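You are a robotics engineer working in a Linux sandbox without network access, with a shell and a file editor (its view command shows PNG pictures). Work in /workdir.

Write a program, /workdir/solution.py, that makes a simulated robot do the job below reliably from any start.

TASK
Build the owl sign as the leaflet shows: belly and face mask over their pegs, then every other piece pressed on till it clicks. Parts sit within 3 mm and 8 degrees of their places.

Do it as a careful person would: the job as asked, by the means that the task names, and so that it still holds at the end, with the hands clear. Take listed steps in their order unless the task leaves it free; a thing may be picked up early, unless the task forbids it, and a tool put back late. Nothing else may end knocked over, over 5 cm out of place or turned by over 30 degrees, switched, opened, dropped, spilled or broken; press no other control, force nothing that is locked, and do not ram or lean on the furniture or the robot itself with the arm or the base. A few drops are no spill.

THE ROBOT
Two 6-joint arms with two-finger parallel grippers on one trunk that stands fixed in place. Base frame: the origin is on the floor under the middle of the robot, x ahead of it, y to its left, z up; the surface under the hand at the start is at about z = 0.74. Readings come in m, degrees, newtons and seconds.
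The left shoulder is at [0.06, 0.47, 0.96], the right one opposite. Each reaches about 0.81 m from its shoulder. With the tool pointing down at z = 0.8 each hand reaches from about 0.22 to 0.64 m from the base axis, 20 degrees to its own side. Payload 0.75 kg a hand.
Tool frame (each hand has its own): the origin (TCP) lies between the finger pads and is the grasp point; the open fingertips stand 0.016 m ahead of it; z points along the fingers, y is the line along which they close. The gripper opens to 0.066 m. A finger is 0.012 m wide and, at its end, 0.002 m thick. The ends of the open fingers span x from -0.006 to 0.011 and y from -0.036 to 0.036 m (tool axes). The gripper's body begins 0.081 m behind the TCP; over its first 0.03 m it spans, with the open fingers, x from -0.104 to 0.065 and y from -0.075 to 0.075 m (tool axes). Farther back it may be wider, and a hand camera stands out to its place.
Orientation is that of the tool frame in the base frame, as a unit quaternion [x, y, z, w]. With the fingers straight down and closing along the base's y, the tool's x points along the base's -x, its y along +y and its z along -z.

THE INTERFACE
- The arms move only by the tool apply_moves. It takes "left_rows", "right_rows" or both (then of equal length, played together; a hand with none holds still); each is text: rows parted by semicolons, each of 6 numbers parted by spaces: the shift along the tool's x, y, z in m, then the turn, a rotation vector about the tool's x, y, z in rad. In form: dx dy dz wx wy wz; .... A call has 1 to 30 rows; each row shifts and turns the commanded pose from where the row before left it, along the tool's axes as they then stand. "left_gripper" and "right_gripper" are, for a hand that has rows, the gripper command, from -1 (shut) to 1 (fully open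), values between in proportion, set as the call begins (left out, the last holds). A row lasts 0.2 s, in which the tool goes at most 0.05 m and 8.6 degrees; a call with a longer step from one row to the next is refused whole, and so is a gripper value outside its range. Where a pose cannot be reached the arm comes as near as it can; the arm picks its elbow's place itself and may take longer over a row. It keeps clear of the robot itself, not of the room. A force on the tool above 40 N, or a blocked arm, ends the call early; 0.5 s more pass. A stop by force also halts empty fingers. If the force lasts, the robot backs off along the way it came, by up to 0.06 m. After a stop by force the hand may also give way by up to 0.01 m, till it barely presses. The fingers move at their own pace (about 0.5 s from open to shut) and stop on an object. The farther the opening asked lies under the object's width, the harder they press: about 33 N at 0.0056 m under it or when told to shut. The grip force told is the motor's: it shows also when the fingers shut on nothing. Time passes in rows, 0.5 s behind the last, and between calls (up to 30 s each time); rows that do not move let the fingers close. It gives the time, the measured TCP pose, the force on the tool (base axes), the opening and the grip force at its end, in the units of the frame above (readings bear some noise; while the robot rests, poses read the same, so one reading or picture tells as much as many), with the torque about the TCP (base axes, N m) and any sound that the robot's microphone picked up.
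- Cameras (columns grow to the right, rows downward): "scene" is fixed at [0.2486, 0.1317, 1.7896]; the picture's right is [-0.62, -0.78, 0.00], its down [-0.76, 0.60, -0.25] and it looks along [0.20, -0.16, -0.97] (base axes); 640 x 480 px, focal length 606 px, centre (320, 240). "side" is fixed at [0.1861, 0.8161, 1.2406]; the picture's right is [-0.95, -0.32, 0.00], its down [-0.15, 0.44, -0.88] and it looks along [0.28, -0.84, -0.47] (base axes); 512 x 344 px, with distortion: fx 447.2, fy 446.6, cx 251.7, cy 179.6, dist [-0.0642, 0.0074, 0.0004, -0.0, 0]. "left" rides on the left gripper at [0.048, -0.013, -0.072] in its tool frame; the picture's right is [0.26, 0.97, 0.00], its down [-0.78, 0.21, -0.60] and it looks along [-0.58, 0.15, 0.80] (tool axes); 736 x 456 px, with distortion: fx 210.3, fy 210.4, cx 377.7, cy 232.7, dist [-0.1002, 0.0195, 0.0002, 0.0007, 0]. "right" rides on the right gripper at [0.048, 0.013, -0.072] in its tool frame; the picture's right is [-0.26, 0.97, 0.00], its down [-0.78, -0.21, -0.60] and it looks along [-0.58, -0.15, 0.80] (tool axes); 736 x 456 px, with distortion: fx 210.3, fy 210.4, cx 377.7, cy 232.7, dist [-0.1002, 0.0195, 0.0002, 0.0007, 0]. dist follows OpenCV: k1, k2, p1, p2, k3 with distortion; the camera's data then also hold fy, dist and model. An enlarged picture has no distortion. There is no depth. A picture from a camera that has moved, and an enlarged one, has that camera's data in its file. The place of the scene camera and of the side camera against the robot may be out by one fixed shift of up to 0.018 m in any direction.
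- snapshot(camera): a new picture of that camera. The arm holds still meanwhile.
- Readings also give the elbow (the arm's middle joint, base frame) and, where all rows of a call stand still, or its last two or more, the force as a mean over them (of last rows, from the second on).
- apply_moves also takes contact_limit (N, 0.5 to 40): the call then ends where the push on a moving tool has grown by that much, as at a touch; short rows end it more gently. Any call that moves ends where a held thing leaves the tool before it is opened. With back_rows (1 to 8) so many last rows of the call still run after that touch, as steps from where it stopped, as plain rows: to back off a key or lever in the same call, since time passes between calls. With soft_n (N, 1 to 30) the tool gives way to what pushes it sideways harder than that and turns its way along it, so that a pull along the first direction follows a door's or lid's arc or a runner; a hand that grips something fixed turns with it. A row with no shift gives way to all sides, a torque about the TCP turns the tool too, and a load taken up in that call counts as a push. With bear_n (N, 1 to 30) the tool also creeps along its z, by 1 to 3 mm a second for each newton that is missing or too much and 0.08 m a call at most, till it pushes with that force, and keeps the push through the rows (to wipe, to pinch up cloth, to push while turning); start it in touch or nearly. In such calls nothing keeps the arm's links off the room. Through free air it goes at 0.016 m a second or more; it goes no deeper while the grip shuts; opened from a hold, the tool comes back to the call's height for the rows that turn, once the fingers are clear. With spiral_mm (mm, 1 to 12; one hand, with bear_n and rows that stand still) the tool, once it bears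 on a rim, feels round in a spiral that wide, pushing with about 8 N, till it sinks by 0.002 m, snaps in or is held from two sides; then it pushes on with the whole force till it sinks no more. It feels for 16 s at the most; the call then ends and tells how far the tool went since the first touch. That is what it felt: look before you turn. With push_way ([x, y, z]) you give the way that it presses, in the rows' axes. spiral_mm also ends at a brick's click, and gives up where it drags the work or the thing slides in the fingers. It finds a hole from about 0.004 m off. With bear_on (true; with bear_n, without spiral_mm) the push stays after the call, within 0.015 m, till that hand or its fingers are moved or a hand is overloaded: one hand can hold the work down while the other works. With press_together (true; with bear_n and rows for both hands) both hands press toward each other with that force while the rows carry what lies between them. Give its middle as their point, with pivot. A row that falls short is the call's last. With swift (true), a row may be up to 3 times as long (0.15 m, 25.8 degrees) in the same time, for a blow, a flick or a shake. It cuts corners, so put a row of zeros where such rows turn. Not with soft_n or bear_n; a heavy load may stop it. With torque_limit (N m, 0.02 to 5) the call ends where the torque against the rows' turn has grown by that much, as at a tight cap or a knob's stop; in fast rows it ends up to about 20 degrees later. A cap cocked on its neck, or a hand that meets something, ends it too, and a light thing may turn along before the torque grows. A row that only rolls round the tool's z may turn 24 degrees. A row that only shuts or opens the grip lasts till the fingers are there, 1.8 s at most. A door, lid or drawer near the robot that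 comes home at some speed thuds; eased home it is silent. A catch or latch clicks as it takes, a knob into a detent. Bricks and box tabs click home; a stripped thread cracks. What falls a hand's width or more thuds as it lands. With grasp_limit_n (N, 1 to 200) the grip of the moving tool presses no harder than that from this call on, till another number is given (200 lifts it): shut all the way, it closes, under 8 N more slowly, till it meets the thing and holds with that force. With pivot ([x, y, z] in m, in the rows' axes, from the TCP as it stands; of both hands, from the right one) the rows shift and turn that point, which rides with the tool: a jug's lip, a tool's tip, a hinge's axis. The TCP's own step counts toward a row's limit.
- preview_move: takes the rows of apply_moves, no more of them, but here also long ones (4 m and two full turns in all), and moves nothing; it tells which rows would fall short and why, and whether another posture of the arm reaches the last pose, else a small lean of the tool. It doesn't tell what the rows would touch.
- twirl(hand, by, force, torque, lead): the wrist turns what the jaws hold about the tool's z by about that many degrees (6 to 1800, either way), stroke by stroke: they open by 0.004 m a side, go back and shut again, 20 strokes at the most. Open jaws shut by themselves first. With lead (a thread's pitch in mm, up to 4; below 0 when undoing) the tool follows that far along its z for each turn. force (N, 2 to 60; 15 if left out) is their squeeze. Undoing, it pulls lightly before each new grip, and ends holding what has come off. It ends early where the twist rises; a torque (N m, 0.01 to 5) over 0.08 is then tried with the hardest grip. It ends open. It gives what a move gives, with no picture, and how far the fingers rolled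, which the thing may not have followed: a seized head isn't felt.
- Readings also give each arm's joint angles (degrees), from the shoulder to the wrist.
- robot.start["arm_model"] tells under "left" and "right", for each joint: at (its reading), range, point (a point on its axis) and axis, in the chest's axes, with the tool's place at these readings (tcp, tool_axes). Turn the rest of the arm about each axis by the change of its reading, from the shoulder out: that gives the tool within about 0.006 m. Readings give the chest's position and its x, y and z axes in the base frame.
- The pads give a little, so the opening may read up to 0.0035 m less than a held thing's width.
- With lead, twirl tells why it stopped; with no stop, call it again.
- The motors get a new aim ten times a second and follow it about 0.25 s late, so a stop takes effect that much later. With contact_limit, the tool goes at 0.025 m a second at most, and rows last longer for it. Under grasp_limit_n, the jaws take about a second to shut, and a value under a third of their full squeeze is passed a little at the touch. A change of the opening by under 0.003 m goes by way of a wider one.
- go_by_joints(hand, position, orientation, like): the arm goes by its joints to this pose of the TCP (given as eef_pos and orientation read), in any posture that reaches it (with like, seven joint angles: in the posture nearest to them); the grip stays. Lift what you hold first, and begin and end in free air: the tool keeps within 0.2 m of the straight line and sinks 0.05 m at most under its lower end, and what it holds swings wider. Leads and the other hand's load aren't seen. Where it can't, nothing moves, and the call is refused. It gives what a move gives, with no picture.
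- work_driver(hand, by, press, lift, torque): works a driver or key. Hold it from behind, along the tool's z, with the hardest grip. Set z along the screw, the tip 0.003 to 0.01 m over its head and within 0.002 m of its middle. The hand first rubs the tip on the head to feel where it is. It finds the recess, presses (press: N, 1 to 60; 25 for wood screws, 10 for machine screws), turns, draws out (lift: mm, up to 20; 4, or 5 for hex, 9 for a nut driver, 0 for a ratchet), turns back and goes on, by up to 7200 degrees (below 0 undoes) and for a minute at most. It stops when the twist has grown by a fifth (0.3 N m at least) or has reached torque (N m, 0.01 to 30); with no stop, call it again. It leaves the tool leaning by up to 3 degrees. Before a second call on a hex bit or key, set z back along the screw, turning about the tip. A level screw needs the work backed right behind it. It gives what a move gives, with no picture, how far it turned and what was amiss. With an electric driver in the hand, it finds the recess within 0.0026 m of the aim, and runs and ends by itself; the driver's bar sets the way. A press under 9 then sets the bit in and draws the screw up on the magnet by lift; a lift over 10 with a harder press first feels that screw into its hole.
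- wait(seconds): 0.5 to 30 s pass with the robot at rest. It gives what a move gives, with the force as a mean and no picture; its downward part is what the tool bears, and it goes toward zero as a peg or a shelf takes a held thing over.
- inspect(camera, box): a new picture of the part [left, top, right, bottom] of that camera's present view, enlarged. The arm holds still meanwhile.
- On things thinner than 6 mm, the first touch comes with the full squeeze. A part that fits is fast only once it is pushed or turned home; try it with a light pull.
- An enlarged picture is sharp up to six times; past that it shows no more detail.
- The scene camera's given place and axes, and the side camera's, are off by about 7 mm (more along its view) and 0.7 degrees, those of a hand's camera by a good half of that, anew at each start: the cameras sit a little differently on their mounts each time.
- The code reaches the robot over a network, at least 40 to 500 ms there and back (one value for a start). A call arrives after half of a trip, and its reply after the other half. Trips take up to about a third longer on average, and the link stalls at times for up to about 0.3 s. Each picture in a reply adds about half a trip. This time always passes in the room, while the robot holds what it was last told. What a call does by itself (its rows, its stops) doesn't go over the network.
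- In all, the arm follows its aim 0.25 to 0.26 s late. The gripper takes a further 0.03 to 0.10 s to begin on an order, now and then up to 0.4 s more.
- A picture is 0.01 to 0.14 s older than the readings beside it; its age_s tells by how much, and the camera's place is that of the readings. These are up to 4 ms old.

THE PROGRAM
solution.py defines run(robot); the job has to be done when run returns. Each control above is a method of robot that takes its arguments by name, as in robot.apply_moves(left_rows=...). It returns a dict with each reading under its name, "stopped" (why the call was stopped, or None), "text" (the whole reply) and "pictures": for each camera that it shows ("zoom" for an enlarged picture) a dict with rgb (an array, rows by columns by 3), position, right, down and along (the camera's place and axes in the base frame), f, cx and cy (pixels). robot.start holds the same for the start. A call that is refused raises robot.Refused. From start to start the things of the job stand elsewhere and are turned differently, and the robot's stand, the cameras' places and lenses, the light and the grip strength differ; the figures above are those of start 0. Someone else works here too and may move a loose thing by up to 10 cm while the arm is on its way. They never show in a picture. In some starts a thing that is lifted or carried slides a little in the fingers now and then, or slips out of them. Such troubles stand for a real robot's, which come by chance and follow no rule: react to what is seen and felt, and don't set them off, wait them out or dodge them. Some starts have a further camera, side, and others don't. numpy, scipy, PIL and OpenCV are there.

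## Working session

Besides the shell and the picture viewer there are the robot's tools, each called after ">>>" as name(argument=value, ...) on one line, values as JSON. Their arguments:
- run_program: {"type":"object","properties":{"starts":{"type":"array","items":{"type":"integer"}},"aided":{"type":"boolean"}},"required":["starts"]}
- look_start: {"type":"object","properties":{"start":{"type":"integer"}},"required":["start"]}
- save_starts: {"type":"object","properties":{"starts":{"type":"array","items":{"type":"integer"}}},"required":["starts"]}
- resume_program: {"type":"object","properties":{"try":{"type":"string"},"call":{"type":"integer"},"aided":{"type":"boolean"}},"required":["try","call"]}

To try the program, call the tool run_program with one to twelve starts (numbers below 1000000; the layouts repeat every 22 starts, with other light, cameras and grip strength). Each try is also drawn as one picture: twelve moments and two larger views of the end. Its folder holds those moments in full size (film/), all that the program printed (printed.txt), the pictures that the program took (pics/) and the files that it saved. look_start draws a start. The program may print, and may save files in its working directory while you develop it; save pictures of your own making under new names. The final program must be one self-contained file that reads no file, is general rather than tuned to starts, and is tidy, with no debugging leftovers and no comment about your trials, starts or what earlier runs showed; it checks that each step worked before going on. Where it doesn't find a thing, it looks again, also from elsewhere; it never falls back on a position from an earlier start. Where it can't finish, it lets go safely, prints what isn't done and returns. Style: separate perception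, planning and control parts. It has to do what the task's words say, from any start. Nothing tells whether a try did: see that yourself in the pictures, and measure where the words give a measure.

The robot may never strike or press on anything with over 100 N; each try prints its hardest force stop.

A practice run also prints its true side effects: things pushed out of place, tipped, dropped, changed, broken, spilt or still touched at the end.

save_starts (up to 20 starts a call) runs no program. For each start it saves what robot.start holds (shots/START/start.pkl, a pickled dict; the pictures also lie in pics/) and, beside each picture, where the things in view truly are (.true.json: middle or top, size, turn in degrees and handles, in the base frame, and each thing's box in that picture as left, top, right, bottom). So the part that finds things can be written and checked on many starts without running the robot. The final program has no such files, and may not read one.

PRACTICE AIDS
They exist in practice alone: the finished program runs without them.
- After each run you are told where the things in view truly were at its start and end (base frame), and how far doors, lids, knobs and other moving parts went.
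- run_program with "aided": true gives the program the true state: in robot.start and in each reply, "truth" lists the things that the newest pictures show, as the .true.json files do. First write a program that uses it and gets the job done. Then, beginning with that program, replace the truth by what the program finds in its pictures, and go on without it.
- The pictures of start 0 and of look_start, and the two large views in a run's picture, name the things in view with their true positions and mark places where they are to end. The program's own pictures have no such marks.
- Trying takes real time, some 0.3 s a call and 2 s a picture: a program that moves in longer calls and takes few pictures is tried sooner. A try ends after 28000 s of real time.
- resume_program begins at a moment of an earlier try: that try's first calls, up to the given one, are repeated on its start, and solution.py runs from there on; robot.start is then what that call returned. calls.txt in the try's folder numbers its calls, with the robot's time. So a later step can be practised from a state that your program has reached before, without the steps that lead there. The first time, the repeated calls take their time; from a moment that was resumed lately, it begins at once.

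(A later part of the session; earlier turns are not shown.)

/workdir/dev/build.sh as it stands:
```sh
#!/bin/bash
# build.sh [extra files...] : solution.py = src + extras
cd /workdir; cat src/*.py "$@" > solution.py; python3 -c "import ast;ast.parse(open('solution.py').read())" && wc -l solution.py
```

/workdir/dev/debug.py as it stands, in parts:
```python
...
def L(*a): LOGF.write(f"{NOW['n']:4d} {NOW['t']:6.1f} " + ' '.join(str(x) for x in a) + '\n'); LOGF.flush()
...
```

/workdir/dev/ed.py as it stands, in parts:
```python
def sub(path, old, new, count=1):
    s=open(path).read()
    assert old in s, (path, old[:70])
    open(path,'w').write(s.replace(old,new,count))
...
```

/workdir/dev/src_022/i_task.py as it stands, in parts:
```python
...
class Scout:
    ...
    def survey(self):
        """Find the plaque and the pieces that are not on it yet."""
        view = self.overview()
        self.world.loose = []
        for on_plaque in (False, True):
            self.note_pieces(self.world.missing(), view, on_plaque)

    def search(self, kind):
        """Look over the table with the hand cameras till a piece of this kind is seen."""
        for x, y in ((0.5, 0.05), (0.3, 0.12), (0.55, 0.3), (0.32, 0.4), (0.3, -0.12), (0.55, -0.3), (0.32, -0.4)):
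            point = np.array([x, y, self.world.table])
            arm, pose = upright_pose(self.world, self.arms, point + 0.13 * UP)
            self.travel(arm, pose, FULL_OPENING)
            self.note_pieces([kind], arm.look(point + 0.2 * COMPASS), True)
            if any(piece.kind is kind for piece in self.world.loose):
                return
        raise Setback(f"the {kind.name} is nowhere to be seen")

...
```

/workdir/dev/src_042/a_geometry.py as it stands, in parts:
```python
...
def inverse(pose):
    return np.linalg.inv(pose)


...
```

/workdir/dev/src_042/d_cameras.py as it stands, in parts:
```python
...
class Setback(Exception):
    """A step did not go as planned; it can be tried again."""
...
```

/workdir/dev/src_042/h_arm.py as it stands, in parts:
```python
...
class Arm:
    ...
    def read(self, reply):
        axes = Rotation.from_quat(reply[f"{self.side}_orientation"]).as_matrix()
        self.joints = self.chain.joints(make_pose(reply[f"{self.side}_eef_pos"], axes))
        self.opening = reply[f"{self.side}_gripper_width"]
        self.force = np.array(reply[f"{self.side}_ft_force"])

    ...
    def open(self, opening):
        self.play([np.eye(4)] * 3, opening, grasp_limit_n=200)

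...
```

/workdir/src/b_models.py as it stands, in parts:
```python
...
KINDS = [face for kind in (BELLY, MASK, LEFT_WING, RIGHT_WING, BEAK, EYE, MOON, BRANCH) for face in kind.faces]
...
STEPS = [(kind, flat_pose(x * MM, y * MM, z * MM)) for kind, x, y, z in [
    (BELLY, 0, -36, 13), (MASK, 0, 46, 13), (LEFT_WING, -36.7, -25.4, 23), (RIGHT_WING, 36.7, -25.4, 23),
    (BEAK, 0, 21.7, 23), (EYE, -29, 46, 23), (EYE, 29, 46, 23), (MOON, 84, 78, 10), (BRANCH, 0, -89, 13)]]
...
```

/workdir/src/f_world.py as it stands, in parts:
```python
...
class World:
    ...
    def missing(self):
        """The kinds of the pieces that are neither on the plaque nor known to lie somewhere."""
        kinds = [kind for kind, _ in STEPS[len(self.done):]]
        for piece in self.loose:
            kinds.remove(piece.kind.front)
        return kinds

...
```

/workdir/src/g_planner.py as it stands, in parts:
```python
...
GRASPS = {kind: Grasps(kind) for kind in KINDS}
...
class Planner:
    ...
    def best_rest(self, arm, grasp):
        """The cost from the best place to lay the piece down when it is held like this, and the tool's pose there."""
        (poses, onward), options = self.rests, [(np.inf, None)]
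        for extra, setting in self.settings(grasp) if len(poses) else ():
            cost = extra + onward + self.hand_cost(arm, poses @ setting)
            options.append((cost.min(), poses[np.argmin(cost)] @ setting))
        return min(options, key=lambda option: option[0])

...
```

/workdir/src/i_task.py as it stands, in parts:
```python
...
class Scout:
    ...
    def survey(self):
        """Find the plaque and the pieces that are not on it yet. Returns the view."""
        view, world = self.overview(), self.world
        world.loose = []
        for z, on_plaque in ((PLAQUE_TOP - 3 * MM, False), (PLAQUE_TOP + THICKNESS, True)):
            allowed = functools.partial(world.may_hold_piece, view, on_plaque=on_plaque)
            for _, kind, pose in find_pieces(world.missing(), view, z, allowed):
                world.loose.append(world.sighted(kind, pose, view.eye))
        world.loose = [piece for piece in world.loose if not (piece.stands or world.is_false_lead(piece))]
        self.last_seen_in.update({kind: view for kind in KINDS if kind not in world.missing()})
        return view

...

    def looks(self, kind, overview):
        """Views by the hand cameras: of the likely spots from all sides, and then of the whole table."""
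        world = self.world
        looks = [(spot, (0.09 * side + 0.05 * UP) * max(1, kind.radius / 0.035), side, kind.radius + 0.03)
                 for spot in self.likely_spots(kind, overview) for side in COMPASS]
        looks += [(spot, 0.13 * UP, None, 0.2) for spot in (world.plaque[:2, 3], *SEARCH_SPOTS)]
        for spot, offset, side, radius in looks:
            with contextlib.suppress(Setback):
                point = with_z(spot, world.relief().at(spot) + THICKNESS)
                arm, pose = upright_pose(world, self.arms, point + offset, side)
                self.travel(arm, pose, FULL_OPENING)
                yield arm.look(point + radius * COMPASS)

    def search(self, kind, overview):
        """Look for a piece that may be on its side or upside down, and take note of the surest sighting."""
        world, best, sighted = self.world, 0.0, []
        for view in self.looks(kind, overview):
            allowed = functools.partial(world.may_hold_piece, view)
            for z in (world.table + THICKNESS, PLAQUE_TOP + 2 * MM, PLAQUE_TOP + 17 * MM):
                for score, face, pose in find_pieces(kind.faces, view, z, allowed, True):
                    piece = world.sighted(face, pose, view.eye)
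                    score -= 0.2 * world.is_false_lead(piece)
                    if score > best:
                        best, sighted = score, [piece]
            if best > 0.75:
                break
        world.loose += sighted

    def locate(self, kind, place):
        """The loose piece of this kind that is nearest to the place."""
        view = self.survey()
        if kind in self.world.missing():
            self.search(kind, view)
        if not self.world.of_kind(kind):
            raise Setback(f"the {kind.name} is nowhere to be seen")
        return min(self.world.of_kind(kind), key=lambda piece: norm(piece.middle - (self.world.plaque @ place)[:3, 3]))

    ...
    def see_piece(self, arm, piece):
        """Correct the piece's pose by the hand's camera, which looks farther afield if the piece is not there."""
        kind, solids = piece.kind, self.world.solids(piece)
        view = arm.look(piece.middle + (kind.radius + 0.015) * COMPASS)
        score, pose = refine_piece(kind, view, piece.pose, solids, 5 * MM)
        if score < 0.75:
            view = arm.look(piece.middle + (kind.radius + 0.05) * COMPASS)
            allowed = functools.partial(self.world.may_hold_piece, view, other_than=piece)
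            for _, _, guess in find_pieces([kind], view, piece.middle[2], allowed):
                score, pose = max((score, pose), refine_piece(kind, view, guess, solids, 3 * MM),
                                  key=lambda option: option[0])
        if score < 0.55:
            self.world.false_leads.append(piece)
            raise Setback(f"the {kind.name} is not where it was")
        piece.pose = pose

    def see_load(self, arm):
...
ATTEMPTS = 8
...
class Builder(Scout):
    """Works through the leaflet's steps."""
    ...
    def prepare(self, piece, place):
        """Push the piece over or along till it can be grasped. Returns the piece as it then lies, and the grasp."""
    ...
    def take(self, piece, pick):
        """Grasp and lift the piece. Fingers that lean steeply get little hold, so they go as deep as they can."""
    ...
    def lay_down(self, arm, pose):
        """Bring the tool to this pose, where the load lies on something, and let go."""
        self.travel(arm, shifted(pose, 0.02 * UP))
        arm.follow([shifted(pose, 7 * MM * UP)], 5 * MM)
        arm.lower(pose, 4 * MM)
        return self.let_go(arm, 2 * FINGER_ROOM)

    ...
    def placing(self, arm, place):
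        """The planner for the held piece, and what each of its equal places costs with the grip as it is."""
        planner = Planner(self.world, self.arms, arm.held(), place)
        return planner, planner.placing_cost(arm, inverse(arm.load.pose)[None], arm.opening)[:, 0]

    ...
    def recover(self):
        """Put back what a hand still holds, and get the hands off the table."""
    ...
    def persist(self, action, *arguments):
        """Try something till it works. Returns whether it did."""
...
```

```bash
cd /workdir && cat src/d_search.py src/f_world.py
```

```text
# ----------------------------------------------------------------------------
# Perception: finding things whose place is not known
# ----------------------------------------------------------------------------

WORK_LOW, WORK_HIGH = np.array([0.16, -0.58]), np.array([0.86, 0.58])

# For each colour: how to weigh the log colours, the range in which its pieces stand out, and their hues.
TINTS = {"orange": ((1, -0.8, -0.2), (0.22, 0.75), (25, 70)), "red": ((1, -1, 0), (0.25, 0.9), (-30, 28)),
         "yellow": ((0.3, 0.7, -1), (0.35, 1.1), (68, 105)), "green": ((-0.7, 1, -0.3), (0.08, 0.4), (100, 170)),
         "white": ((0, 0.2, 0.8), (4.5, 5.58), None)}


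class Plan:
    """A view redrawn as from straight above, true for things at height z."""

    def __init__(self, view, z, cell):
        corners = view.on_level(np.array([(0, 0), (0, 1), (1, 0), (1, 1)]) * (view.width, view.height), z)[:, :2]
        low, high = np.clip(corners.min(0) - 0.08, WORK_LOW, WORK_HIGH - 0.1), corners.max(0) + 0.08
        self.low, self.z, self.cell, high = low, z, cell, np.clip(high, low + 0.1, WORK_HIGH)
        columns, rows = np.ceil((high - self.low) / cell).astype(int)
        self.grid = self.points(np.stack(np.meshgrid(np.arange(columns), np.arange(rows)), -1))
        pixels = view.project(self.grid)
        self.seen = view.shows(pixels, view.cover())
        self.logs = log_colour(view.colours(pixels))

    def points(self, cells):
        return with_z(self.low + np.asarray(cells) * self.cell, self.z)

    def cells(self, points):
        return (points[..., :2] - self.low) / self.cell

    def channel(self, weights):
        return self.logs @ np.array(weights, np.float32)

    def match(self, values, pattern, extent, yaws):
        """The flat pose at which a pattern of weights agrees best with the values."""
        axis = np.arange(-int(extent / self.cell), int(extent / self.cell) + 1) * self.cell / MM
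        kernel = pattern(np.stack(np.meshgrid(axis, axis), -1)).astype(np.float32)
        values = np.where(self.seen, values, 0).astype(np.float32)

        def best_at(yaw):
            warp = cv2.getRotationMatrix2D((len(axis) // 2,) * 2, -np.degrees(yaw), 1)
            agreement = cv2.filter2D(values, -1, cv2.warpAffine(kernel, warp, kernel.shape),
                                     borderType=cv2.BORDER_CONSTANT)
            _, score, _, cell = cv2.minMaxLoc(agreement)
            return score, cell, yaw
        yaw = max(map(best_at, yaws))[2]
        _, cell, yaw = max(map(best_at, yaw + np.linspace(-0.6, 0.6, 9) * (yaws[1] - yaws[0])))
        return flat_pose(*self.points(cell), yaw)

    def blobs(self, tint, smallest, largest, allowed):
        """The borders, in cells, of patches of this colour with an area in the range, in square millimetres."""
        weights, span, _ = TINTS[tint]
        values = cv2.GaussianBlur(self.channel(weights), (0, 0), 0.6)
        for level in np.linspace(*span, 24 if tint == "white" else 12):
            patches = ((values > level) & self.seen).astype(np.uint8)
            patches = cv2.morphologyEx(patches, cv2.MORPH_OPEN, np.ones((2, 2), np.uint8))
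            borders, family = cv2.findContours(patches, cv2.RETR_CCOMP, cv2.CHAIN_APPROX_NONE)
            for border, links in zip(borders, family[0] if borders else ()):
                if links[3] < 0 and smallest < cv2.contourArea(border) * (self.cell / MM) ** 2 < largest:
                    if allowed(self.points(border[:, 0].mean(0))):
                        yield border[:, 0] - 0.5


def rim(shape, width):
    """Weights of 1 just inside a shape and -1 just outside."""
    return lambda p: -np.sign(shape(p)) * (np.abs(shape(p)) < width)


def plaque_models(done):
    return [PLAQUE] + [kind.model.top_at(place) for kind, place in done if kind.clicks]


def find_plaque(view, z, done):
    plan = Plan(view, z, 3 * MM)
    blueness = np.clip((plan.channel((-1, 0, 1)) - 0.1) / 0.15, -1, 1)
    guess = plan.match(blueness, lambda p: -np.sign(SKY(p)) * (BASE(p) < 12), 0.165, np.radians(np.arange(0, 360, 6)))
    leeway = [0.02, 0.02, 0.03, 0.03, 0.03, 0.1]
    return fit_edges(plaque_models(done), view, guess, 6 * MM, leeway, mounted(guess, done))


def find_board(view, z):
    plan = Plan(view, z, 2.5 * MM)
    greyness = plan.channel((-1, 0, 1))
    greyness = np.clip(greyness - cv2.blur(np.minimum(greyness, -0.1), (25, 25)), -0.06, 0.06)
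    return plan.match(greyness, rim(BOARD, 12), 0.38, np.radians(np.arange(-90, 90, 3)))


def find_leaflet(view, z):
    """The pose of the middle of the leaflet's front edge, with x toward its back."""
    plan = Plan(view, z, 3 * MM)
    whiteness = plan.channel((-1, 0, 2))
    whiteness = np.clip(whiteness - np.median(whiteness[plan.seen]), -0.1, 0.7)
    return plan.match(whiteness, lambda p: rim(LEAFLET, 12)(p) * (p[..., 0] < 30), 0.23,
                      np.radians(np.arange(-60, 60, 3)))


TRIAL_TILTS = np.array([(0.0, 0.0, 0.0)] + [(tilt * np.cos(way), tilt * np.sin(way), 0) for tilt in (0.25, 0.5, 0.72)
                                            for way in np.arange(8) * np.pi / 4])
TRIAL_YAWS = np.array([turn(yaw * UP) for yaw in np.arange(48) * np.pi / 24])
LYING = np.concatenate([turn(tilt) @ TRIAL_YAWS for tilt in TRIAL_TILTS])


def standing_axes(kind):
    """The ways a piece can stand on its side: on the edges of its hull that lie under its middle."""
    hull = cv2.convexHull(np.float32(kind.ring - kind.middle)[:, :2] / MM, clockwise=False)[:, 0]
    edges = np.roll(hull, -1, 0) - hull
    share = -np.sum(hull * edges, 1) / norm(edges) ** 2
    feet = edges[(share > 0) & (share < 1) | (norm(edges) > 8)]
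    spins = np.unique(np.round(-np.arctan2(feet[:, 1], feet[:, 0]) / 0.15)) * 0.15
    return np.concatenate([TRIAL_YAWS @ turn((np.pi / 2, 0, 0)) @ turn(spin * UP) for spin in spins])


def guess_poses(kind, plan, border, eye, trials):
    """Poses that would show the piece with this border, the likeliest first, and how many mm each is off."""
    centre = centroid(border)[0]
    reach = int(1.3 * kind.radius / plan.cell) + 4
    away = np.ones((2 * reach + 1,) * 2, np.uint8)
    local = np.clip(np.rint(border - centre).astype(int) + reach, 0, 2 * reach)
    away[local[:, 1], local[:, 0]] = 0
    gaps = cv2.distanceTransform(away, cv2.DIST_L2, 3) * plan.cell / MM
    middle = plan.points(centre)
    trials = trials[trials[:, :, 2] @ unit(eye - middle) > 0.2]
    rays = middle - eye + (kind.ring[::1 + len(kind.ring) // 60] - kind.middle) @ np.swapaxes(trials, -1, -2)
    rings = eye + rays * (plan.z - eye[2]) / np.minimum(rays[..., 2:], -0.01)
    cells = np.clip(np.rint(plan.cells(rings) - centre).astype(int) + reach, 0, 2 * reach)
    misses = np.sqrt(np.mean(gaps[cells[..., 1], cells[..., 0]] ** 2, -1)) + 0.35 * angle_between(trials[:, :, 2], UP)
    guesses = []
    for _ in range(4):
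        axes = trials[np.argmin(misses)]
        guesses.append((misses.min(), make_pose(middle - axes @ kind.middle, axes)))
        apart = angle_between(trials[:, :, 0], axes[:, 0]) * (kind.front is not EYE)
        misses[(angle_between(trials[:, :, 2], axes[:, 2]) < 0.45) & (apart < 0.8)] = np.inf
    return guesses


def has_tint(kind, colour):
    red, green = -np.diff(colour)
    hues = TINTS[kind.tint][2]
    if hues is None:
        return np.hypot(red, green) < 0.42 and colour.mean() > 4.2
    return np.hypot(red, green) > 0.25 and hues[0] < np.degrees(np.arctan2(green, red)) < hues[1]


def shows_face(kind, view, pose, blocked):
    """Whether the face in view is the one meant: a back has dark sockets, and the front of an eye has a pupil."""
    centres, circle = kind.sockets[:, None] * (1, 1, 0), TRIAL_YAWS[::3, :, 0]
    inner, outer = (seen_logs(view, apply(pose, np.vstack(centres + radius * MM * circle)), blocked).mean(1)
                    for radius in ((6.5, 13) if kind is EYE else (1.8, 5.8)))
    if not kind.clicks or min(len(inner), len(outer)) < 8:
        return not kind.is_back
    if kind is EYE:
        return np.median(outer) - np.median(inner) > 0.15
    return (np.percentile(outer, 25) - np.percentile(inner, 70) > 0.15) == kind.is_back


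def merit(kind, view, fit, blocked):
    """How well a fit explains the picture, about 1 at best: edges, colour, dark walls and engraving count."""
    model, pose = kind.model, fit.pose
    top = seen_logs(view, apply(pose, model.inner_points[0]), blocked)
    if len(top) < 5 or not has_tint(kind, np.median(top, 0)) or not shows_face(kind, view, pose, blocked):
        return 0.0
    score = fit.support - 0.3 * min(fit.error, 1)
    lines = seen_logs(view, apply(pose, kind.engraving), blocked)
    if len(lines) > 10:
        score += np.clip(top.mean() - lines.mean(), -0.1, 0.3)
    points, normals = apply(pose, model.points[model.is_foot]), model.normals[model.is_foot] @ pose[:3, :3].T
    facing = np.sum(normals * unit(view.eye - points), 1)
    for chosen, offset, dark in ((facing > 0.25, 0.0, True), (facing < -0.05, 1.3 * MM, False)):
        down = 0.6 if dark else 0.0
        beside = seen_logs(view, (points + (1 - down) * THICKNESS * pose[:3, 2] + offset * normals)[chosen], blocked)
        wrong = (beside[:, 1] < min(np.median(top[:, 1]) - 0.2, 4.35)) != dark
        score -= 0.3 * wrong.sum() / len(points)
    return score


def right_way_up(kind, view, pose, blocked):
    """The belly's outline is the same both ways round; its scallops tell which way it lies."""
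    if kind is not BELLY:
        return pose
    ways = [pose, pose @ flat_pose(0, 0, 0, np.pi)]
    pixels = view.project(np.array([apply(way, kind.engraving) for way in ways]))
    return ways[np.argmin(np.sum(log_colour(view.colours(pixels)).mean(-1) * view.shows(pixels, blocked).all(0), 1))]


def best_fit(kind, view, guesses):
    """The merit and pose of the best fit from any of these guesses, and the share of the outline that confirms it."""
    blocked = view.cover()
    fits = [fit_edges([kind.model], view, pose, 3 * MM, [0.01, 0.01, 0.005, 0.15, 0.15, 0.3]) for pose in guesses]
    for fit in fits:
        fit.pose = right_way_up(kind, view, fit.pose, blocked)
    best = max(fits, key=lambda fit: merit(kind, view, fit, blocked) - 0.1 * min(tilt_of(fit.pose), 0.7))
    return merit(kind, view, best, blocked), best.pose, best.count / np.sum(~kind.model.is_foot)


def fits_by_patch(kind, view, plan, allowed, trials):
    """Merits and poses from patches of the kind's colour that have its shape."""
    spots = [guess_poses(kind, plan, border, view.eye, trials)
             for border in plan.blobs(kind.tint, 0.4 * kind.area, 1.3 * kind.area, allowed)]
    tried = []
    for guesses in sorted(spots, key=lambda guesses: guesses[0][0]):
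        least, place = guesses[0][0], apply(guesses[0][1], kind.middle)
        if least < 3 and len(tried) < 4 and all(norm(place - other) > 0.012 for other in tried):
            tried.append(place)
            yield best_fit(kind, view, [pose for miss, pose in guesses if miss < least + 1.2])[:2]


def fits_by_outline(kind, view, z, allowed):
    """Merits and poses from edges that run like the outline of a lying piece, which may be partly hidden or shaded."""
    plan = Plan(view, z, 1.5 * MM)
    edges = plan.channel(TINTS[kind.tint][0])
    edges = np.clip(edges - cv2.blur(edges, (7, 7)), -0.06, 0.06)
    plan.seen &= allowed(plan.grid)
    for _ in range(3):
        guess = plan.match(edges, rim(kind.shape, 3), kind.radius + 0.01, np.radians(np.arange(0, 360, 8)))
        edges[kind.shape(apply(inverse(guess), plan.grid)[..., :2] / MM) < 5] = 0
        score, pose, share = best_fit(kind, view, [guess])
        if score > 0.6 and share > 0.4 and allowed(apply(pose, kind.middle)):
            yield score, pose


def find_pieces(kinds, view, z, allowed, may_stand=False):
    """One piece for each of these kinds, as far as the view shows them, as (merit, kind, pose), the surest first."""
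    plan, found = Plan(view, z, MM), []
    for kind in set(kinds):
        trials = np.concatenate([LYING, standing_axes(kind)]) if may_stand else LYING
        fits = list(fits_by_patch(kind, view, plan, allowed, trials))
        if sum(score > 0.7 for score, _ in fits) < kinds.count(kind):
            fits += fits_by_outline(kind, view, z, allowed)
        found += [(score, kind, pose) for score, pose in fits]
    pieces, wanted = [], list(kinds)
    for score, kind, pose in sorted(found, key=lambda piece: -piece[0]):
        if score > 0.4 and kind in wanted and all(norm(pose[:2, 3] - other[:2, 3]) > 0.015 for _, _, other in pieces):
            wanted.remove(kind)
            pieces.append((score, kind, pose))
    return pieces


def find_patches(kind, view, z, allowed):
    """The middles of the clearest patches of the kind's colour, whatever their shape."""
    plan = Plan(view, z, MM)
    middles = plan.points(np.reshape([border.mean(0) for border in
                                      plan.blobs(kind.tint, 0.08 * kind.area, 1.3 * kind.area, allowed)], (-1, 2)))
    patches = []
    while len(middles) and len(patches) < 3:
        together = norm(middles[:, None] - middles) < 0.015
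        group = together[np.argmax(together.sum(1))]
        patches.append(middles[group].mean(0))
        middles = middles[~group]
    return patches


def find_changes(before, after, z, allowed):
    """The places where two views by one camera differ most."""
    old, new = Plan(before, z, MM), Plan(after, z, MM)
    change = cv2.GaussianBlur(norm(new.logs - old.logs) * (old.seen & new.seen), (0, 0), 4) * allowed(new.grid)
    places = []
    while len(places) < 3 and change.max() > 0.3:
        cell = cv2.minMaxLoc(change)[3]
        places.append(new.points(cell))
        cv2.circle(change, cell, 45, 0, -1)
    return places


def fit_piece(kind, view, pose, reach, leeway, solids=(), axes=np.eye(3)):
    """Fit a piece; if part of its outline is left unexplained, go on from there with a longer reach."""
    fit = fit_edges([kind.model], view, pose, reach, leeway, solids, axes)
    if 0.4 < fit.support < 0.93:
        again = fit_edges([kind.model], view, fit.pose, 9 * MM, leeway, solids, axes)
        return max(fit, again, key=lambda one: one.support)
    return fit


def refine_piece(kind, view, guess, solids, reach):
    """The merit and pose of the best fit near a guess whose tilt may be wrong, or that is the wrong way round."""
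    middle = apply(guess, kind.middle)
    level = shifted(levelled(guess), middle - apply(levelled(guess), kind.middle))
    starts = [level, guess, level, turned_about(guess, np.pi * guess[:3, 2], middle)]
    starts += [turned_about(level, tilt, middle) for tilt in TRIAL_TILTS[9:17]]
    blocked = view.cover(solids, guess)
    best, pose = -np.inf, guess
    for rank, start in enumerate(starts):
        if rank < 2 or best < 0.85:
            tilt = 0.2 if rank else 0.01
            fit = fit_piece(kind, view, start, reach, [0.01, 0.01, 0.006, tilt, tilt, 0.3], solids)
            fit.pose = right_way_up(kind, view, fit.pose, blocked)
            score = merit(kind, view, fit, blocked) - 0.08 * angle_between(fit.pose[:3, 2], guess[:3, 2])
            if score > best:
                best, pose = score, fit.pose
    return best, pose


def between_fingers(kind, pose, tool):
    """The piece's pose shifted along the line of closing till it lies midway between the fingertips."""
    ring = apply(inverse(tool) @ pose, kind.felt_ring - 0.6 * THICKNESS * UP) - TIP
    span = ring[np.abs(ring[:, 0]) <= max(TIP_HALF_WIDTH, np.abs(ring[:, 0]).min()), 1]
    return shifted(pose, -(span.max() + span.min()) / 2 * tool[:3, 1])


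def refine_load(kind, view, guess, tool):
    """The best fit of a held piece, which may have turned, sagged or slid between the fingers."""
    best, tip = Fit(guess), apply(tool, TIP)
    way = np.cross(tool[:3, 1], guess[:3, 2])
    for spin, sag, slide in sorted(itertools.product(range(-4, 5), (0, -1.2, 1.2), (0, -1.1, 1.1)), key=norm):
        if best.support < (0.93 if norm([spin, sag, slide]) < 1.8 else 0.75) and (abs(spin) < 2 or not sag * slide):
            start = turned_about(guess, 0.17 * spin * guess[:3, 2] + 0.2 * sag * tool[:3, 1], tip)
            start = between_fingers(kind, shifted(start, 5 * MM * slide * way), tool)
            fit = fit_piece(kind, view, start, 3.5 * MM, [2.5 * MM, 1.5 * MM, 2 * MM, 0.06, 0.1, 0.1], (), tool[:3, :3])
            if fit.support > best.support + 0.06 * (best.support > 0):
                best = fit
    return best


def refine_plaque(view, guess, done, doubt):
    """The best fit of the plaque and the pieces on it, near a guess that may be off by as much as doubt."""
    models, best = plaque_models(done), Fit(guess)
    for x, y in sorted(itertools.product((0, -1, 1), repeat=2), key=norm):
        if best.support < 0.75:
            fit = Fit(shifted(guess, (doubt * x, doubt * y, 0)))
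            for reach, leeway in ((max(0.7 * doubt, 3 * MM), (2 * doubt, 8 * doubt)), (2 * MM, (0.01, 0.05))):
                fit = fit_edges(models, view, fit.pose, reach, np.repeat(leeway, 3), mounted(fit.pose, done))
            best = max(best, fit, key=lambda one: one.support)
    return best


# ----------------------------------------------------------------------------
# Planning: what is known of the table
# ----------------------------------------------------------------------------

class Piece:
    def __init__(self, kind, pose):
        self.kind, self.pose = kind, pose

    @property
    def middle(self):
        return apply(self.pose, self.kind.middle)

    @property
    def stands(self):
        """Whether it is on its side."""
        return tilt_of(self.pose) > 1.1

    def solid(self):
        return self.kind.solid(self.pose)


class World:
    """The poses of the things on the table, and which of the leaflet's steps are done."""

    def __init__(self, plaque, board, leaflet):
        self.plaque, self.board, self.leaflet = plaque, board, leaflet
        self.table = board[2, 3] - BOARD_THICKNESS
        self.loose, self.done = [], []
        self.failed_grasps = {kind: [] for kind in KINDS}
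        self.pushes, self.false_leads = [], []

    def missing(self):
        """The kinds of the pieces that are neither on the plaque nor known to lie somewhere."""
        kinds = [kind for kind, _ in STEPS[len(self.done):]]
        for piece in self.loose:
            kinds.remove(piece.kind.front)
        return kinds

    def of_kind(self, kind):
        return [piece for piece in self.loose if piece.kind.front is kind]

    def is_false_lead(self, piece):
        """Whether a piece was seen like this before, and a close look did not bear it out."""
        return not piece.stands and any(lead.kind is piece.kind and norm((lead.middle - piece.middle)[:2]) < 0.012
                                        for lead in self.false_leads)

    def solids(self, without=None):
        """The solids that may hide edges from a camera."""
        return mounted(self.plaque, self.done) + [piece.solid() for piece in self.loose if piece is not without]

    def relief(self, without=None):
        ground = [apply(self.board, BOARD_SLAB)] + [apply(self.plaque, layer) for layer in PLAQUE_LAYERS]
        return Relief(self.table, ground + self.solids(without))

    def may_hold_piece(self, view, points, on_plaque=True, other_than=None):
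        """For each point, whether a patch of colour that the view shows there may be a piece that is not yet known."""
        known = [apply(self.plaque @ place, kind.middle) for kind, place in self.done]
        known += [piece.middle for piece in self.loose if piece is not other_than]
        rays = unit(points - view.eye)
        return np.all([on_plaque | (BASE(apply(inverse(self.plaque), points)[..., :2] / MM) > 0),
                       LEAFLET(apply(inverse(self.leaflet), points)[..., :2] / MM) > 0,
                       *(rays @ unit(middle - view.eye) < np.cos(0.012 / norm(middle - view.eye))
                         for middle in known)], 0)

    def sighted(self, kind, pose, eye):
        """A piece seen from afar, moved along the line of sight till it lies on what is under it."""
        if kind.is_back and Piece(kind, pose).stands:
            kind, pose = kind.front, pose @ OTHER_FACE
        sight = apply(pose, kind.middle) - eye
        return Piece(kind, shifted(pose, -self.relief().gap_under(kind, pose) * sight / sight[2]))

    def offset(self, piece, place):
        """How far the piece is to the side of its place, and how far its highest point is over it."""
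        ring = apply(inverse(self.plaque @ place) @ piece.pose, piece.kind.ring)
        aside = norm(ring.mean(0)[:2]) if piece.kind is EYE else norm((ring - piece.kind.ring)[:, :2]).max()
        return aside, ring[:, 2].max()

    def leaflet_gap(self, points):
        """How far the nearest of each set of points stays from the leaflet, which leans back."""
        x, y, z = np.moveaxis(apply(inverse(self.leaflet), points), -1, 0)
        return np.maximum(LEAFLET_SLOPE * z - x, np.abs(y) - LEAFLET_HALF_WIDTH).min(-1)


class Relief:
    """The height of whatever stands on the table, on a millimetre grid."""

    LOW, HIGH = np.array([0.05, -0.75]), np.array([0.95, 0.75])

    def __init__(self, table, solids):
        self.heights = np.full(((self.HIGH - self.LOW) / MM).astype(int)[::-1], table, np.float32)
        for rings in solids:
            cells = self.cells(rings)
            corner, (width, height) = cells.min((0, 1)), np.ptp(cells, axis=(0, 1)) + 1
            covered = np.zeros((height, width), np.uint8)
            fill_solid(covered, *(cells - corner))
            top, axis = rings[np.argmax(rings[..., 2].mean(1))], unit(rings[1, 0] - rings[0, 0])
            a, b, c = np.linalg.lstsq(with_z((top[:, :2] - self.LOW) / MM - corner, 1.0), top[:, 2], rcond=None)[0]
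            plane = a * np.arange(width) + b * np.arange(height)[:, None] + c if abs(axis[2]) > 0.5 else np.inf
            plane = np.clip(plane, table, rings[..., 2].max())
            patch = self.heights[corner[1]:corner[1] + height, corner[0]:corner[0] + width]
            np.maximum(patch, plane * covered, out=patch)

    def cells(self, points):
        return np.clip(np.rint((points[..., :2] - self.LOW) / MM), 0,
                       np.array(self.heights.shape[::-1]) - 1).astype(np.int32)

    def at(self, points):
        cells = self.cells(points)
        return self.heights[cells[..., 1], cells[..., 0]]

    def widened(self, margin):
        wider = copy.copy(self)
        wider.heights = cv2.dilate(self.heights, np.ones((2 * round(margin / MM) + 1,) * 2, np.uint8))
        return wider

    def clearance(self, points):
        """How far the lowest of each set of points lies over what is under it."""
        return np.min(points[..., 2] - self.at(points), -1)

    def gap_under(self, kind, pose):
        return self.clearance(apply(pose, 0.8 * kind.ring + 0.2 * kind.middle - THICKNESS * UP))
```

```bash
cd /workdir && cat dev/ed.py && grep -n "last_seen_in" src/*.py dev/debug.py && grep -n "STEPS" src/b_models.py && sed -n '/^STEPS/,/^$/p' src/b_models.py && cat dev/debug.py
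```

```text
def sub(path, old, new, count=1):
    s=open(path).read()
    assert old in s, (path, old[:70])
    open(path,'w').write(s.replace(old,new,count))
def between(path, a, b, new):
    s=open(path).read(); i=s.index(a); j=s.index(b,i) if b else len(s)
    open(path,'w').write(s[:i]+new+s[j:])
src/i_task.py:20:        self.last_seen_in = {}
src/i_task.py:67:        self.last_seen_in.update({kind: view for kind in KINDS if kind not in world.missing()})
src/i_task.py:73:        if kind in self.last_seen_in:
src/i_task.py:74:            spots += find_changes(self.last_seen_in[kind], overview, PLAQUE_TOP, allowed)
125:STEPS = [(kind, flat_pose(x * MM, y * MM, z * MM)) for kind, x, y, z in [
STEPS = [(kind, flat_pose(x * MM, y * MM, z * MM)) for kind, x, y, z in [
    (BELLY, 0, -36, 13), (MASK, 0, 46, 13), (LEFT_WING, -36.7, -25.4, 23), (RIGHT_WING, 36.7, -25.4, 23),
    (BEAK, 0, 21.7, 23), (EYE, -29, 46, 23), (EYE, 29, 46, 23), (MOON, 84, 78, 10), (BRANCH, 0, -89, 13)]]



# ---- dev hooks -------------------------------------------------------------
import pickle, sys, time, os
np.set_printoptions(precision=1, suppress=True, linewidth=200)
LOGF = open('out.txt', 'w'); DUMP = []; NOW = {'t': 0, 'n': 0, 'truth': None}
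def L(*a): LOGF.write(f"{NOW['n']:4d} {NOW['t']:6.1f} " + ' '.join(str(x) for x in a) + '\n'); LOGF.flush()
def dd(a, b):
    d = difference(a, b); return np.r_[d[:3] * 1e3, np.degrees(d[3:])]
def callers(skip=2, n=3):
    f = sys._getframe(skip); names = []
    while f and len(names) < n:
        if not f.f_code.co_name.startswith(('<', 'w_')): names.append(f.f_code.co_name)
        f = f.f_back
    return '<'.join(names)
class Spy:
    def __init__(s, robot): s.__dict__['r'] = robot
    def __getattr__(s, name):
        f = getattr(s.r, name)
        if not callable(f) or name == 'Refused': return f
        def w_call(**k):
            r = f(**k); NOW['n'] += 1; NOW['t'] = r.get('time', NOW['t']); NOW['truth'] = r.get('truth', NOW['truth'])
            extra = [l for l in r['text'].split('\n') if not l.startswith(('left_', 'right_', 'time', 'chest', 'stops so far')) and 'joints allow' not in l]
            extra = extra if name == 'apply_moves' else [l for l in extra if l.startswith('heard')]
            if extra: L('  TEXT', extra, r['stopped'])
            return r
        return w_call
def wrap(owner, name):
    def deco(g):
        old = getattr(owner, name) if owner else globals()[name]
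        def w_new(*a, **k): return g(old, *a, **k)
        if owner: setattr(owner, name, w_new)
        else: globals()[name] = w_new
    return deco
@wrap(Arm, 'follow')
def w_follow(old, arm, poses, *a, **k):
    try: return old(arm, poses, *a, **k)
    finally: L(' mv', arm.side[0], callers(), 'p', arm.pose[:3, 3] * 1e3, 'err', dd(arm.pose, poses[-1]), 'F', arm.force, f'w {arm.opening*1e3:.1f}')
@wrap(Arm, 'creep')
def w_creep(old, arm, pose, *a, **k):
    try: return old(arm, pose, *a, **k)
    finally: L(' cr', arm.side[0], callers(n=2), 'err', dd(arm.pose, pose) if 'press' not in callers() else arm.pose[:3, 3] * 1e3, 'F', arm.force, f'w {arm.opening*1e3:.1f}')
@wrap(Arm, 'close')
def w_close(old, arm):
    p = arm.pose
    try: return old(arm)
    finally: L(' close', arm.side[0], 'moved', dd(arm.pose, p), 'F', arm.force, f'w {arm.opening*1e3:.1f}')
@wrap(Arm, 'open')
def w_open(old, arm, *a):
    p = arm.pose
    try: return old(arm, *a)
    finally: L(' open', arm.side[0], 'moved', dd(arm.pose, p), 'F', arm.force, f'w {arm.opening*1e3:.1f}')
@wrap(Arm, 'relax')
def w_relax(old, arm):
    p = arm.pose
    try: return old(arm)
    finally: L(' relax', arm.side[0], 'moved', dd(arm.pose, p), 'F', arm.force)
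@wrap(Arm, 'lower')
def w_lower(old, arm, *a):
    r = old(arm, *a); L('lower', callers(n=1), f'left {r*1e3:.1f}'); return r
@wrap(World, 'offset')
def w_offset(old, w, piece, place):
    r = old(w, piece, place)
    if r[0] < .02: L('offset', piece.kind.name, np.array(r) * 1e3, dd(inverse(w.plaque) @ piece.pose, place))
    return r
@wrap(Builder, 'mount')
def w_mount(old, b, kind, place):
    L('=== STEP', kind.name)
    try: old(b, kind, place); L('=== DONE', kind.name)
    except Setback as e: L('=== SETBACK', kind.name, e); raise
def overlay(tag, view, models, pose, solids=(), guess=None, **more):
    im = view.rgb.astype(np.uint8)[:, :, ::-1].copy(); blocked = view.cover(solids, pose)
    cv2.drawContours(im, cv2.findContours(blocked, cv2.RETR_LIST, cv2.CHAIN_APPROX_NONE)[0], -1, (255, 255, 0), 1)
    for model in models:
        e = Edges(view, [view.cover(solids, pose @ flat_pose(0, 0, model.floor)), view.cover(solids)], model, pose, .001)
        if len(e.points):
            px = view.project(apply(pose, e.points))
            for p, a, b, s in zip(px, np.sum((px - e.pixels) * e.across, -1), e.strength, e.scale):
                cv2.circle(im, tuple(np.rint(p * 16).astype(int).tolist()), 20, (0, 255, 0) if abs(a) < max(1, .00025 * s) and b > .3 else (0, 0, 255), -1, cv2.LINE_AA, 4)
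    cv2.putText(im, f"{NOW['n']} {tag}", (4, 18), 0, .6, (255, 0, 255), 2)
    cv2.imwrite(f"o{NOW['n']:04d}_{tag.split()[0]}.jpg", im, [cv2.IMWRITE_JPEG_QUALITY, 75])
    d = dict(view.__dict__); d['rgb'] = cv2.imencode('.jpg', view.rgb.astype(np.uint8), [cv2.IMWRITE_JPEG_QUALITY, 95, cv2.IMWRITE_JPEG_SAMPLING_FACTOR, cv2.IMWRITE_JPEG_SAMPLING_FACTOR_444])[1]; d['blocked'] = cv2.imencode('.png', view.blocked)[1]
    d['foreground'] = [np.float32(s) for s in view.foreground]
    DUMP.append(dict(n=NOW['n'], tag=tag, view=d, pose=pose, guess=guess, solids=[np.float32(s) for s in solids], truth=NOW['truth'], **more))
@wrap(None, 'refine_plaque')
def w_rp(old, view, guess, done, doubt):
    t = time.process_time(); f = old(view, guess, done, doubt)
    L('plaque', callers(), f'sup {f.support:.2f} n {f.count} e {f.error:.2f}', 'moved', dd(f.pose, guess), f'{time.process_time()-t:.1f}s')
    overlay('scene' if 'overview' in callers() else 'plaque', view, plaque_models(done), f.pose, mounted(f.pose, done), guess, done=len(done)); return f
@wrap(None, 'refine_piece')
def w_rq(old, kind, view, guess, solids, reach):
    t = time.process_time(); m, p = old(kind, view, guess, solids, reach)
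    L('piece', kind.name, callers(), f'merit {m:.2f}', 'moved', dd(p, guess), 'at', p[:3, 3] * 1e3, f'tilt {np.degrees(tilt_of(p)):.1f} {time.process_time()-t:.1f}s')
    overlay('piece ' + 'back ' * kind.is_back + kind.name, view, [kind.model], p, solids, guess); return m, p
@wrap(Calibration, 'learn')
def w_learn(old, c, *a):
    r = old(c, *a); L('learn', f'{r:.1f}', np.degrees(c.errors[:6]), c.errors[6:12] * 1e3, np.degrees(c.errors[12:])); return r
@wrap(Planner, 'pick')
def w_pick(old, p, *a):
    t = time.process_time(); b = old(p, *a)
    L('pick', p.kind.name, f'cost {b.cost:.1f}', *((b.arm.side, 'q', np.degrees(b.arm.calibration.joints(b.pose)).round(), 'tip', apply(inverse(p.piece.pose) @ b.pose, TIP) * 1e3, f'lean {np.degrees(np.arcsin(-b.pose[2,0])):.0f} w {b.width*1e3:.1f}') if b.arm else ()), f'{time.process_time()-t:.1f}s'); return b
@wrap(None, 'refine_load')
def w_load(old, kind, view, guess, tool):
    t = time.process_time(); f = old(kind, view, guess, tool)
    L('load', kind.name, f'sup {f.support:.2f} n {f.count} e {f.error:.2f}', 'moved', dd(f.pose, guess), f'tilt {np.degrees(tilt_of(f.pose)):.1f}', 'tip', apply(inverse(f.pose) @ tool, TIP) * 1e3, f'{time.process_time()-t:.1f}s')
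    overlay('load ' + 'back ' * kind.is_back + kind.name, view, [kind.model], f.pose, guess=guess, tool=tool); return f
@wrap(Scout, 'survey')
def w_survey(old, b, *a, **k):
    r = old(b, *a, **k); w = b.world
    L('odd', *[f"{t['name'][4:]} {np.array(t['centre'])*1e3} t{t['tilt']};" for t in NOW['truth'] or [] if t['tilt'] > 33 and 'owl' in t['name']])
    L('survey', 'plaque', w.plaque[:3, 3] * 1e3, f'{np.degrees(yaw_of(w.plaque)):.1f}', *[f'{p.kind.name} {p.middle*1e3} t{np.degrees(tilt_of(p.pose)):.0f};' for p in w.loose]); return r
@wrap(Planner, 'nudge')
def w_nudge(old, p):
    r = old(p); L('nudge', p.kind.name, f'{r.cost:.1f}', *((r.arm.side, apply(r.poses[0], TIP) * 1e3, apply(r.poses[-1], TIP) * 1e3, f'lean {np.degrees(angle_between(r.poses[0, :3, 2], -UP)):.0f}') if r.arm else ())); return r
@wrap(Scout, 'likely_spots')
def w_patches(old, *a):
    r = old(*a); L('patches', *(np.array(r) * 1e3)); return r
@wrap(None, 'find_pieces')
def w_find(old, kinds, view, z, *a):
    r = old(kinds, view, z, *a)
    if 'survey' not in callers(n=4) and (r or not DUMP or DUMP[-1]['n'] != NOW['n']):
        L('find', callers(), *[f'{k.name}{"-back" * k.is_back} {m:.2f} {apply(p, k.middle) * 1e3} t{np.degrees(tilt_of(p)):.0f} n{p[:3, 2]}' for m, k, p in r])
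        overlay('find ' + kinds[0].name, view, [r[0][1].model] if r else [], r[0][2] if r else np.eye(4), z=z)
    return r
_run = run
def run(robot):
    try: _run(Spy(robot))
    except BaseException:
        import traceback; L(traceback.format_exc()); print('CRASH', traceback.format_exc()[-200:])
    finally:
        L('TRUTH', *[f"{t['name']} {np.array(t['centre'])*1e3} y{t['yaw']} t{t['tilt']};" for t in NOW['truth'] or []])
        pickle.dump(DUMP, open('dump.pkl', 'wb'))
```

```bash
cd /workdir && python3 - <<'E'
exec(open('dev/ed.py').read())
p='src/i_task.py'
sub(p,"""        self.last_seen_in = {}
""","""        self.last_overview, self.last_seen_in = None, {}
""")
sub(p,"""        \"\"\"Find the plaque and the pieces that are not on it yet. Returns the view.\"\"\"
        view, world = self.overview(), self.world
        world.loose = []
""","""        \"\"\"Find the plaque and the pieces that are not on it yet.\"\"\"
        view, world = self.overview(), self.world
        self.last_overview, world.loose = view, []
""")
sub(p,"""        self.last_seen_in.update({kind: view for kind in KINDS if kind not in world.missing()})
        return view

    def likely_spots(self, kind, overview):
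        \"\"\"Where the table has changed since a piece was last seen, where it seemed to be, and patches of its colour.\"\"\"
        allowed, spots = functools.partial(self.world.may_hold_piece, overview), []
""","""
    def likely_spots(self, kind):
        \"\"\"Where the table has changed since a piece was last seen, where it seemed to be, and patches of its colour.\"\"\"
        overview, spots = self.last_overview, []
        allowed = functools.partial(self.world.may_hold_piece, overview)
""")
sub(p,"def looks(self, kind, overview):","def looks(self, kind):")
sub(p,"self.likely_spots(kind, overview) for side","self.likely_spots(kind) for side")
sub(p,"def search(self, kind, overview):","def search(self, kind):")
sub(p,"for view in self.looks(kind, overview):","for view in self.looks(kind):")
sub(p,"""        view = self.survey()
        if kind in self.world.missing():
            self.search(kind, view)
""","""        self.survey()
        if kind in self.world.missing():
            self.search(kind)
""")
sub(p,"""            raise Setback(f"the {kind.name} is not where it was")
        piece.pose = pose
""","""            raise Setback(f"the {kind.name} is not where it was")
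        piece.pose, self.last_seen_in[kind.front] = pose, self.last_overview
""")
E
cat > dev/exp19.py <<'E'
# moon and branch first; each is flipped on purpose, then the program recovers it
STEPS[:] = [STEPS[7], STEPS[8]] + STEPS[:7]
def w_build(self):
    self.persist(self.overview)
    for arm in self.arms: self.persist(self.calibrate, arm)
    def flip(kind, place):
        piece = self.locate(kind, place)
        old, face = GRASPS[kind], globals()['shows_face']
        steep = copy.copy(old); keep = np.abs(np.arcsin(-old.poses[:, 2, 0])) > 0.6
        steep.poses, steep.widths, steep.costs = old.poses[keep], old.widths[keep], old.costs[keep]
        GRASPS[kind] = steep; kind.is_back = True; globals()['shows_face'] = lambda *a: True
        try:
            piece, pick = self.prepare(piece, place); self.take(piece, pick); arm = pick.arm
            onward, rest = self.placing(arm, place)[0].best_rest(arm, inverse(arm.load.pose)); L('rest', onward)
            if rest is None: raise Setback('no rest')
            self.lay_down(arm, rest)
        except Setback as e: L('=== SETBACK', e); raise
        finally: GRASPS[kind] = old; kind.is_back = False; globals()['shows_face'] = face
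    for number, step in enumerate(STEPS[:2]):
        self.failed_placings = 0
        L('=== FLIP', step[0].name)
        try: flip(*step)
        except Setback: self.recover()
        if not self.persist(self.mount, *step): return STEPS[number:2]
        self.world.done.append(step); self.persist(self.secure)
    return []
Builder.build = w_build; ATTEMPTS = 3
E
dev/build.sh dev/debug.py dev/exp19.py
```

```text
2371 solution.py
```

>>> run_program(starts=[1108,1116,1120,1117], aided=true)

```text
start 1108: the program ran to its end; ended at 674 s after 386 calls; force stops 0; side effects: none; picture: runs/045_start1108/film.png
truly, at the start (base frame, m): owl plaque middle [0.488, 0.025, 0.764], turned -90.0 degrees; owl belly middle [0.352, 0.198, 0.752], turned 4.0 degrees; owl face mask middle [0.633, 0.368, 0.753], turned 80.0 degrees; owl branch middle [0.566, -0.264, 0.754], turned 81.0 degrees; owl right wing middle [0.312, -0.162, 0.745], turned -16.0 degrees; owl left wing middle [0.435, 0.192, 0.754], turned -4.0 degrees; owl beak middle [0.667, 0.118, 0.745], turned 55.0 degrees; owl eye middle [0.382, -0.371, 0.745], turned -88.0 degrees; owl eye middle [0.496, -0.255, 0.754], turned -175.0 degrees; owl moon middle [0.545, 0.402, 0.745], turned 126.0 degrees; beige work board middle [0.493, 0.025, 0.744], turned -90.0 degrees
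truly, at the end (base frame, m): owl plaque middle [0.488, 0.026, 0.764], turned -90.0 degrees; owl belly middle [0.352, 0.198, 0.752], turned 4.0 degrees; owl face mask middle [0.633, 0.369, 0.753], turned 80.0 degrees; owl branch middle [0.302, -0.259, 0.751], turned -93.0 degrees; owl right wing middle [0.312, -0.164, 0.745], turned -19.0 degrees; owl left wing middle [0.435, 0.192, 0.754], turned -4.0 degrees; owl beak middle [0.667, 0.118, 0.745], turned 55.0 degrees; owl eye middle [0.382, -0.371, 0.745], turned -88.0 degrees; owl eye middle [0.496, -0.255, 0.754], turned -175.0 degrees; owl moon middle [0.566, -0.06, 0.764], turned -92.0 degrees
Setback: the branch does not go over its pegs.
Setback: the branch does not go over its pegs.
Setback: the branch does not go over its pegs.
Not done: branch.

start 1116: the program ran to its end; ended at 1294 s after 309 calls; force stops 0; side effects: none; picture: runs/045_start1116/film.png
truly, at the start (base frame, m): owl plaque middle [0.488, 0.025, 0.764], turned -90.0 degrees; owl belly middle [0.456, 0.19, 0.754], turned -157.0 degrees; owl face mask middle [0.341, 0.182, 0.752], turned -179.0 degrees; owl branch middle [0.565, -0.269, 0.754], turned 153.0 degrees; owl right wing middle [0.291, 0.032, 0.745], turned -132.0 degrees; owl left wing middle [0.439, 0.36, 0.754], turned -27.0 degrees; owl beak middle [0.563, -0.153, 0.754], turned 149.0 degrees; owl eye middle [0.272, -0.093, 0.745], turned 34.0 degrees; owl eye middle [0.364, -0.271, 0.754], turned -3.0 degrees; owl moon middle [0.665, 0.148, 0.745], turned 10.0 degrees; beige work board middle [0.493, 0.025, 0.744], turned -90.0 degrees
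truly, at the end (base frame, m): owl plaque middle [0.488, 0.025, 0.764], turned -90.0 degrees; owl belly middle [0.456, 0.19, 0.754], turned -157.0 degrees; owl face mask middle [0.342, 0.182, 0.752], turned -179.0 degrees; owl branch middle [0.565, -0.269, 0.754], turned 153.0 degrees; owl right wing middle [0.291, 0.032, 0.745], turned -132.0 degrees; owl left wing middle [0.44, 0.36, 0.754], turned -27.0 degrees; owl beak middle [0.563, -0.153, 0.754], turned 149.0 degrees; owl eye middle [0.272, -0.093, 0.745], turned 34.0 degrees; owl eye middle [0.364, -0.271, 0.754], turned -3.0 degrees; owl moon middle [0.553, 0.253, 0.767], turned 175.0 degrees
Setback: the moon is not where it was.
Setback: the moon is not where it was.
Setback: the moon is not where it was.
Not done: moon, branch.

start 1120: the program ran to its end; ended at 1539 s after 338 calls; force stops 0; side effects: none; picture: runs/045_start1120/film.png
truly, at the start (base frame, m): owl plaque middle [0.409, 0.039, 0.764], turned -2.0 degrees; owl belly middle [0.31, 0.255, 0.745], turned 43.0 degrees; owl face mask middle [0.642, 0.269, 0.751], turned 60.0 degrees; owl branch middle [0.407, -0.367, 0.745], turned 21.0 degrees; owl right wing middle [0.424, -0.218, 0.754], turned 178.0 degrees; owl left wing middle [0.514, 0.382, 0.751], turned -178.0 degrees; owl beak middle [0.515, -0.302, 0.754], turned -48.0 degrees; owl eye middle [0.592, -0.058, 0.754], turned 129.0 degrees; owl eye middle [0.348, -0.154, 0.751], turned -163.0 degrees; owl moon middle [0.523, 0.269, 0.754], turned -87.0 degrees; beige work board middle [0.493, 0.025, 0.744], turned -90.0 degrees
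truly, at the end (base frame, m): owl plaque middle [0.409, 0.039, 0.764], turned -2.0 degrees; owl belly middle [0.31, 0.255, 0.745], turned 43.0 degrees; owl face mask middle [0.642, 0.269, 0.751], turned 60.0 degrees; owl branch middle [0.407, -0.367, 0.745], turned 21.0 degrees; owl right wing middle [0.424, -0.218, 0.754], turned 178.0 degrees; owl left wing middle [0.514, 0.382, 0.751], turned -178.0 degrees; owl beak middle [0.515, -0.302, 0.754], turned -48.0 degrees; owl eye middle [0.592, -0.058, 0.754], turned 129.0 degrees; owl eye middle [0.348, -0.154, 0.751], turned -163.0 degrees; owl moon middle [0.407, 0.298, 0.767], turned -177.0 degrees
Setback: the moon is not where it was.
Setback: the moon is not where it was.
Setback: the moon is not where it was.
Not done: moon, branch.

start 1117: the program ran to its end; ended at 999 s after 229 calls; force stops 0; side effects: none; picture: runs/045_start1117/film.png
truly, at the start (base frame, m): owl plaque middle [0.416, -0.009, 0.764], turned 170.0 degrees; owl belly middle [0.61, 0.002, 0.754], turned 32.0 degrees; owl face mask middle [0.609, 0.139, 0.754], turned 77.0 degrees; owl branch middle [0.539, -0.313, 0.754], turned 83.0 degrees; owl right wing middle [0.287, -0.295, 0.745], turned 10.0 degrees; owl left wing middle [0.393, 0.239, 0.754], turned 109.0 degrees; owl beak middle [0.343, -0.317, 0.752], turned 169.0 degrees; owl eye middle [0.443, -0.169, 0.754], turned -83.0 degrees; owl eye middle [0.586, -0.164, 0.754], turned -31.0 degrees; owl moon middle [0.481, 0.319, 0.754], turned -70.0 degrees; beige work board middle [0.494, 0.002, 0.744], turned -92.0 degrees
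truly, at the end (base frame, m): owl plaque middle [0.416, -0.009, 0.764], turned 170.0 degrees; owl belly middle [0.61, 0.002, 0.754], turned 32.0 degrees; owl face mask middle [0.609, 0.139, 0.754], turned 77.0 degrees; owl branch middle [0.539, -0.313, 0.754], turned 83.0 degrees; owl right wing middle [0.287, -0.295, 0.745], turned 10.0 degrees; owl left wing middle [0.393, 0.239, 0.754], turned 109.0 degrees; owl beak middle [0.342, -0.317, 0.752], turned 169.0 degrees; owl eye middle [0.443, -0.169, 0.754], turned -83.0 degrees; owl eye middle [0.586, -0.164, 0.754], turned -31.0 degrees; owl moon middle [0.48, 0.285, 0.767], turned 150.0 degrees
Setback: the moon is not where it was.
Setback: the moon is not where it was.
Setback: the moon is not where it was.
Not done: moon, branch.
```

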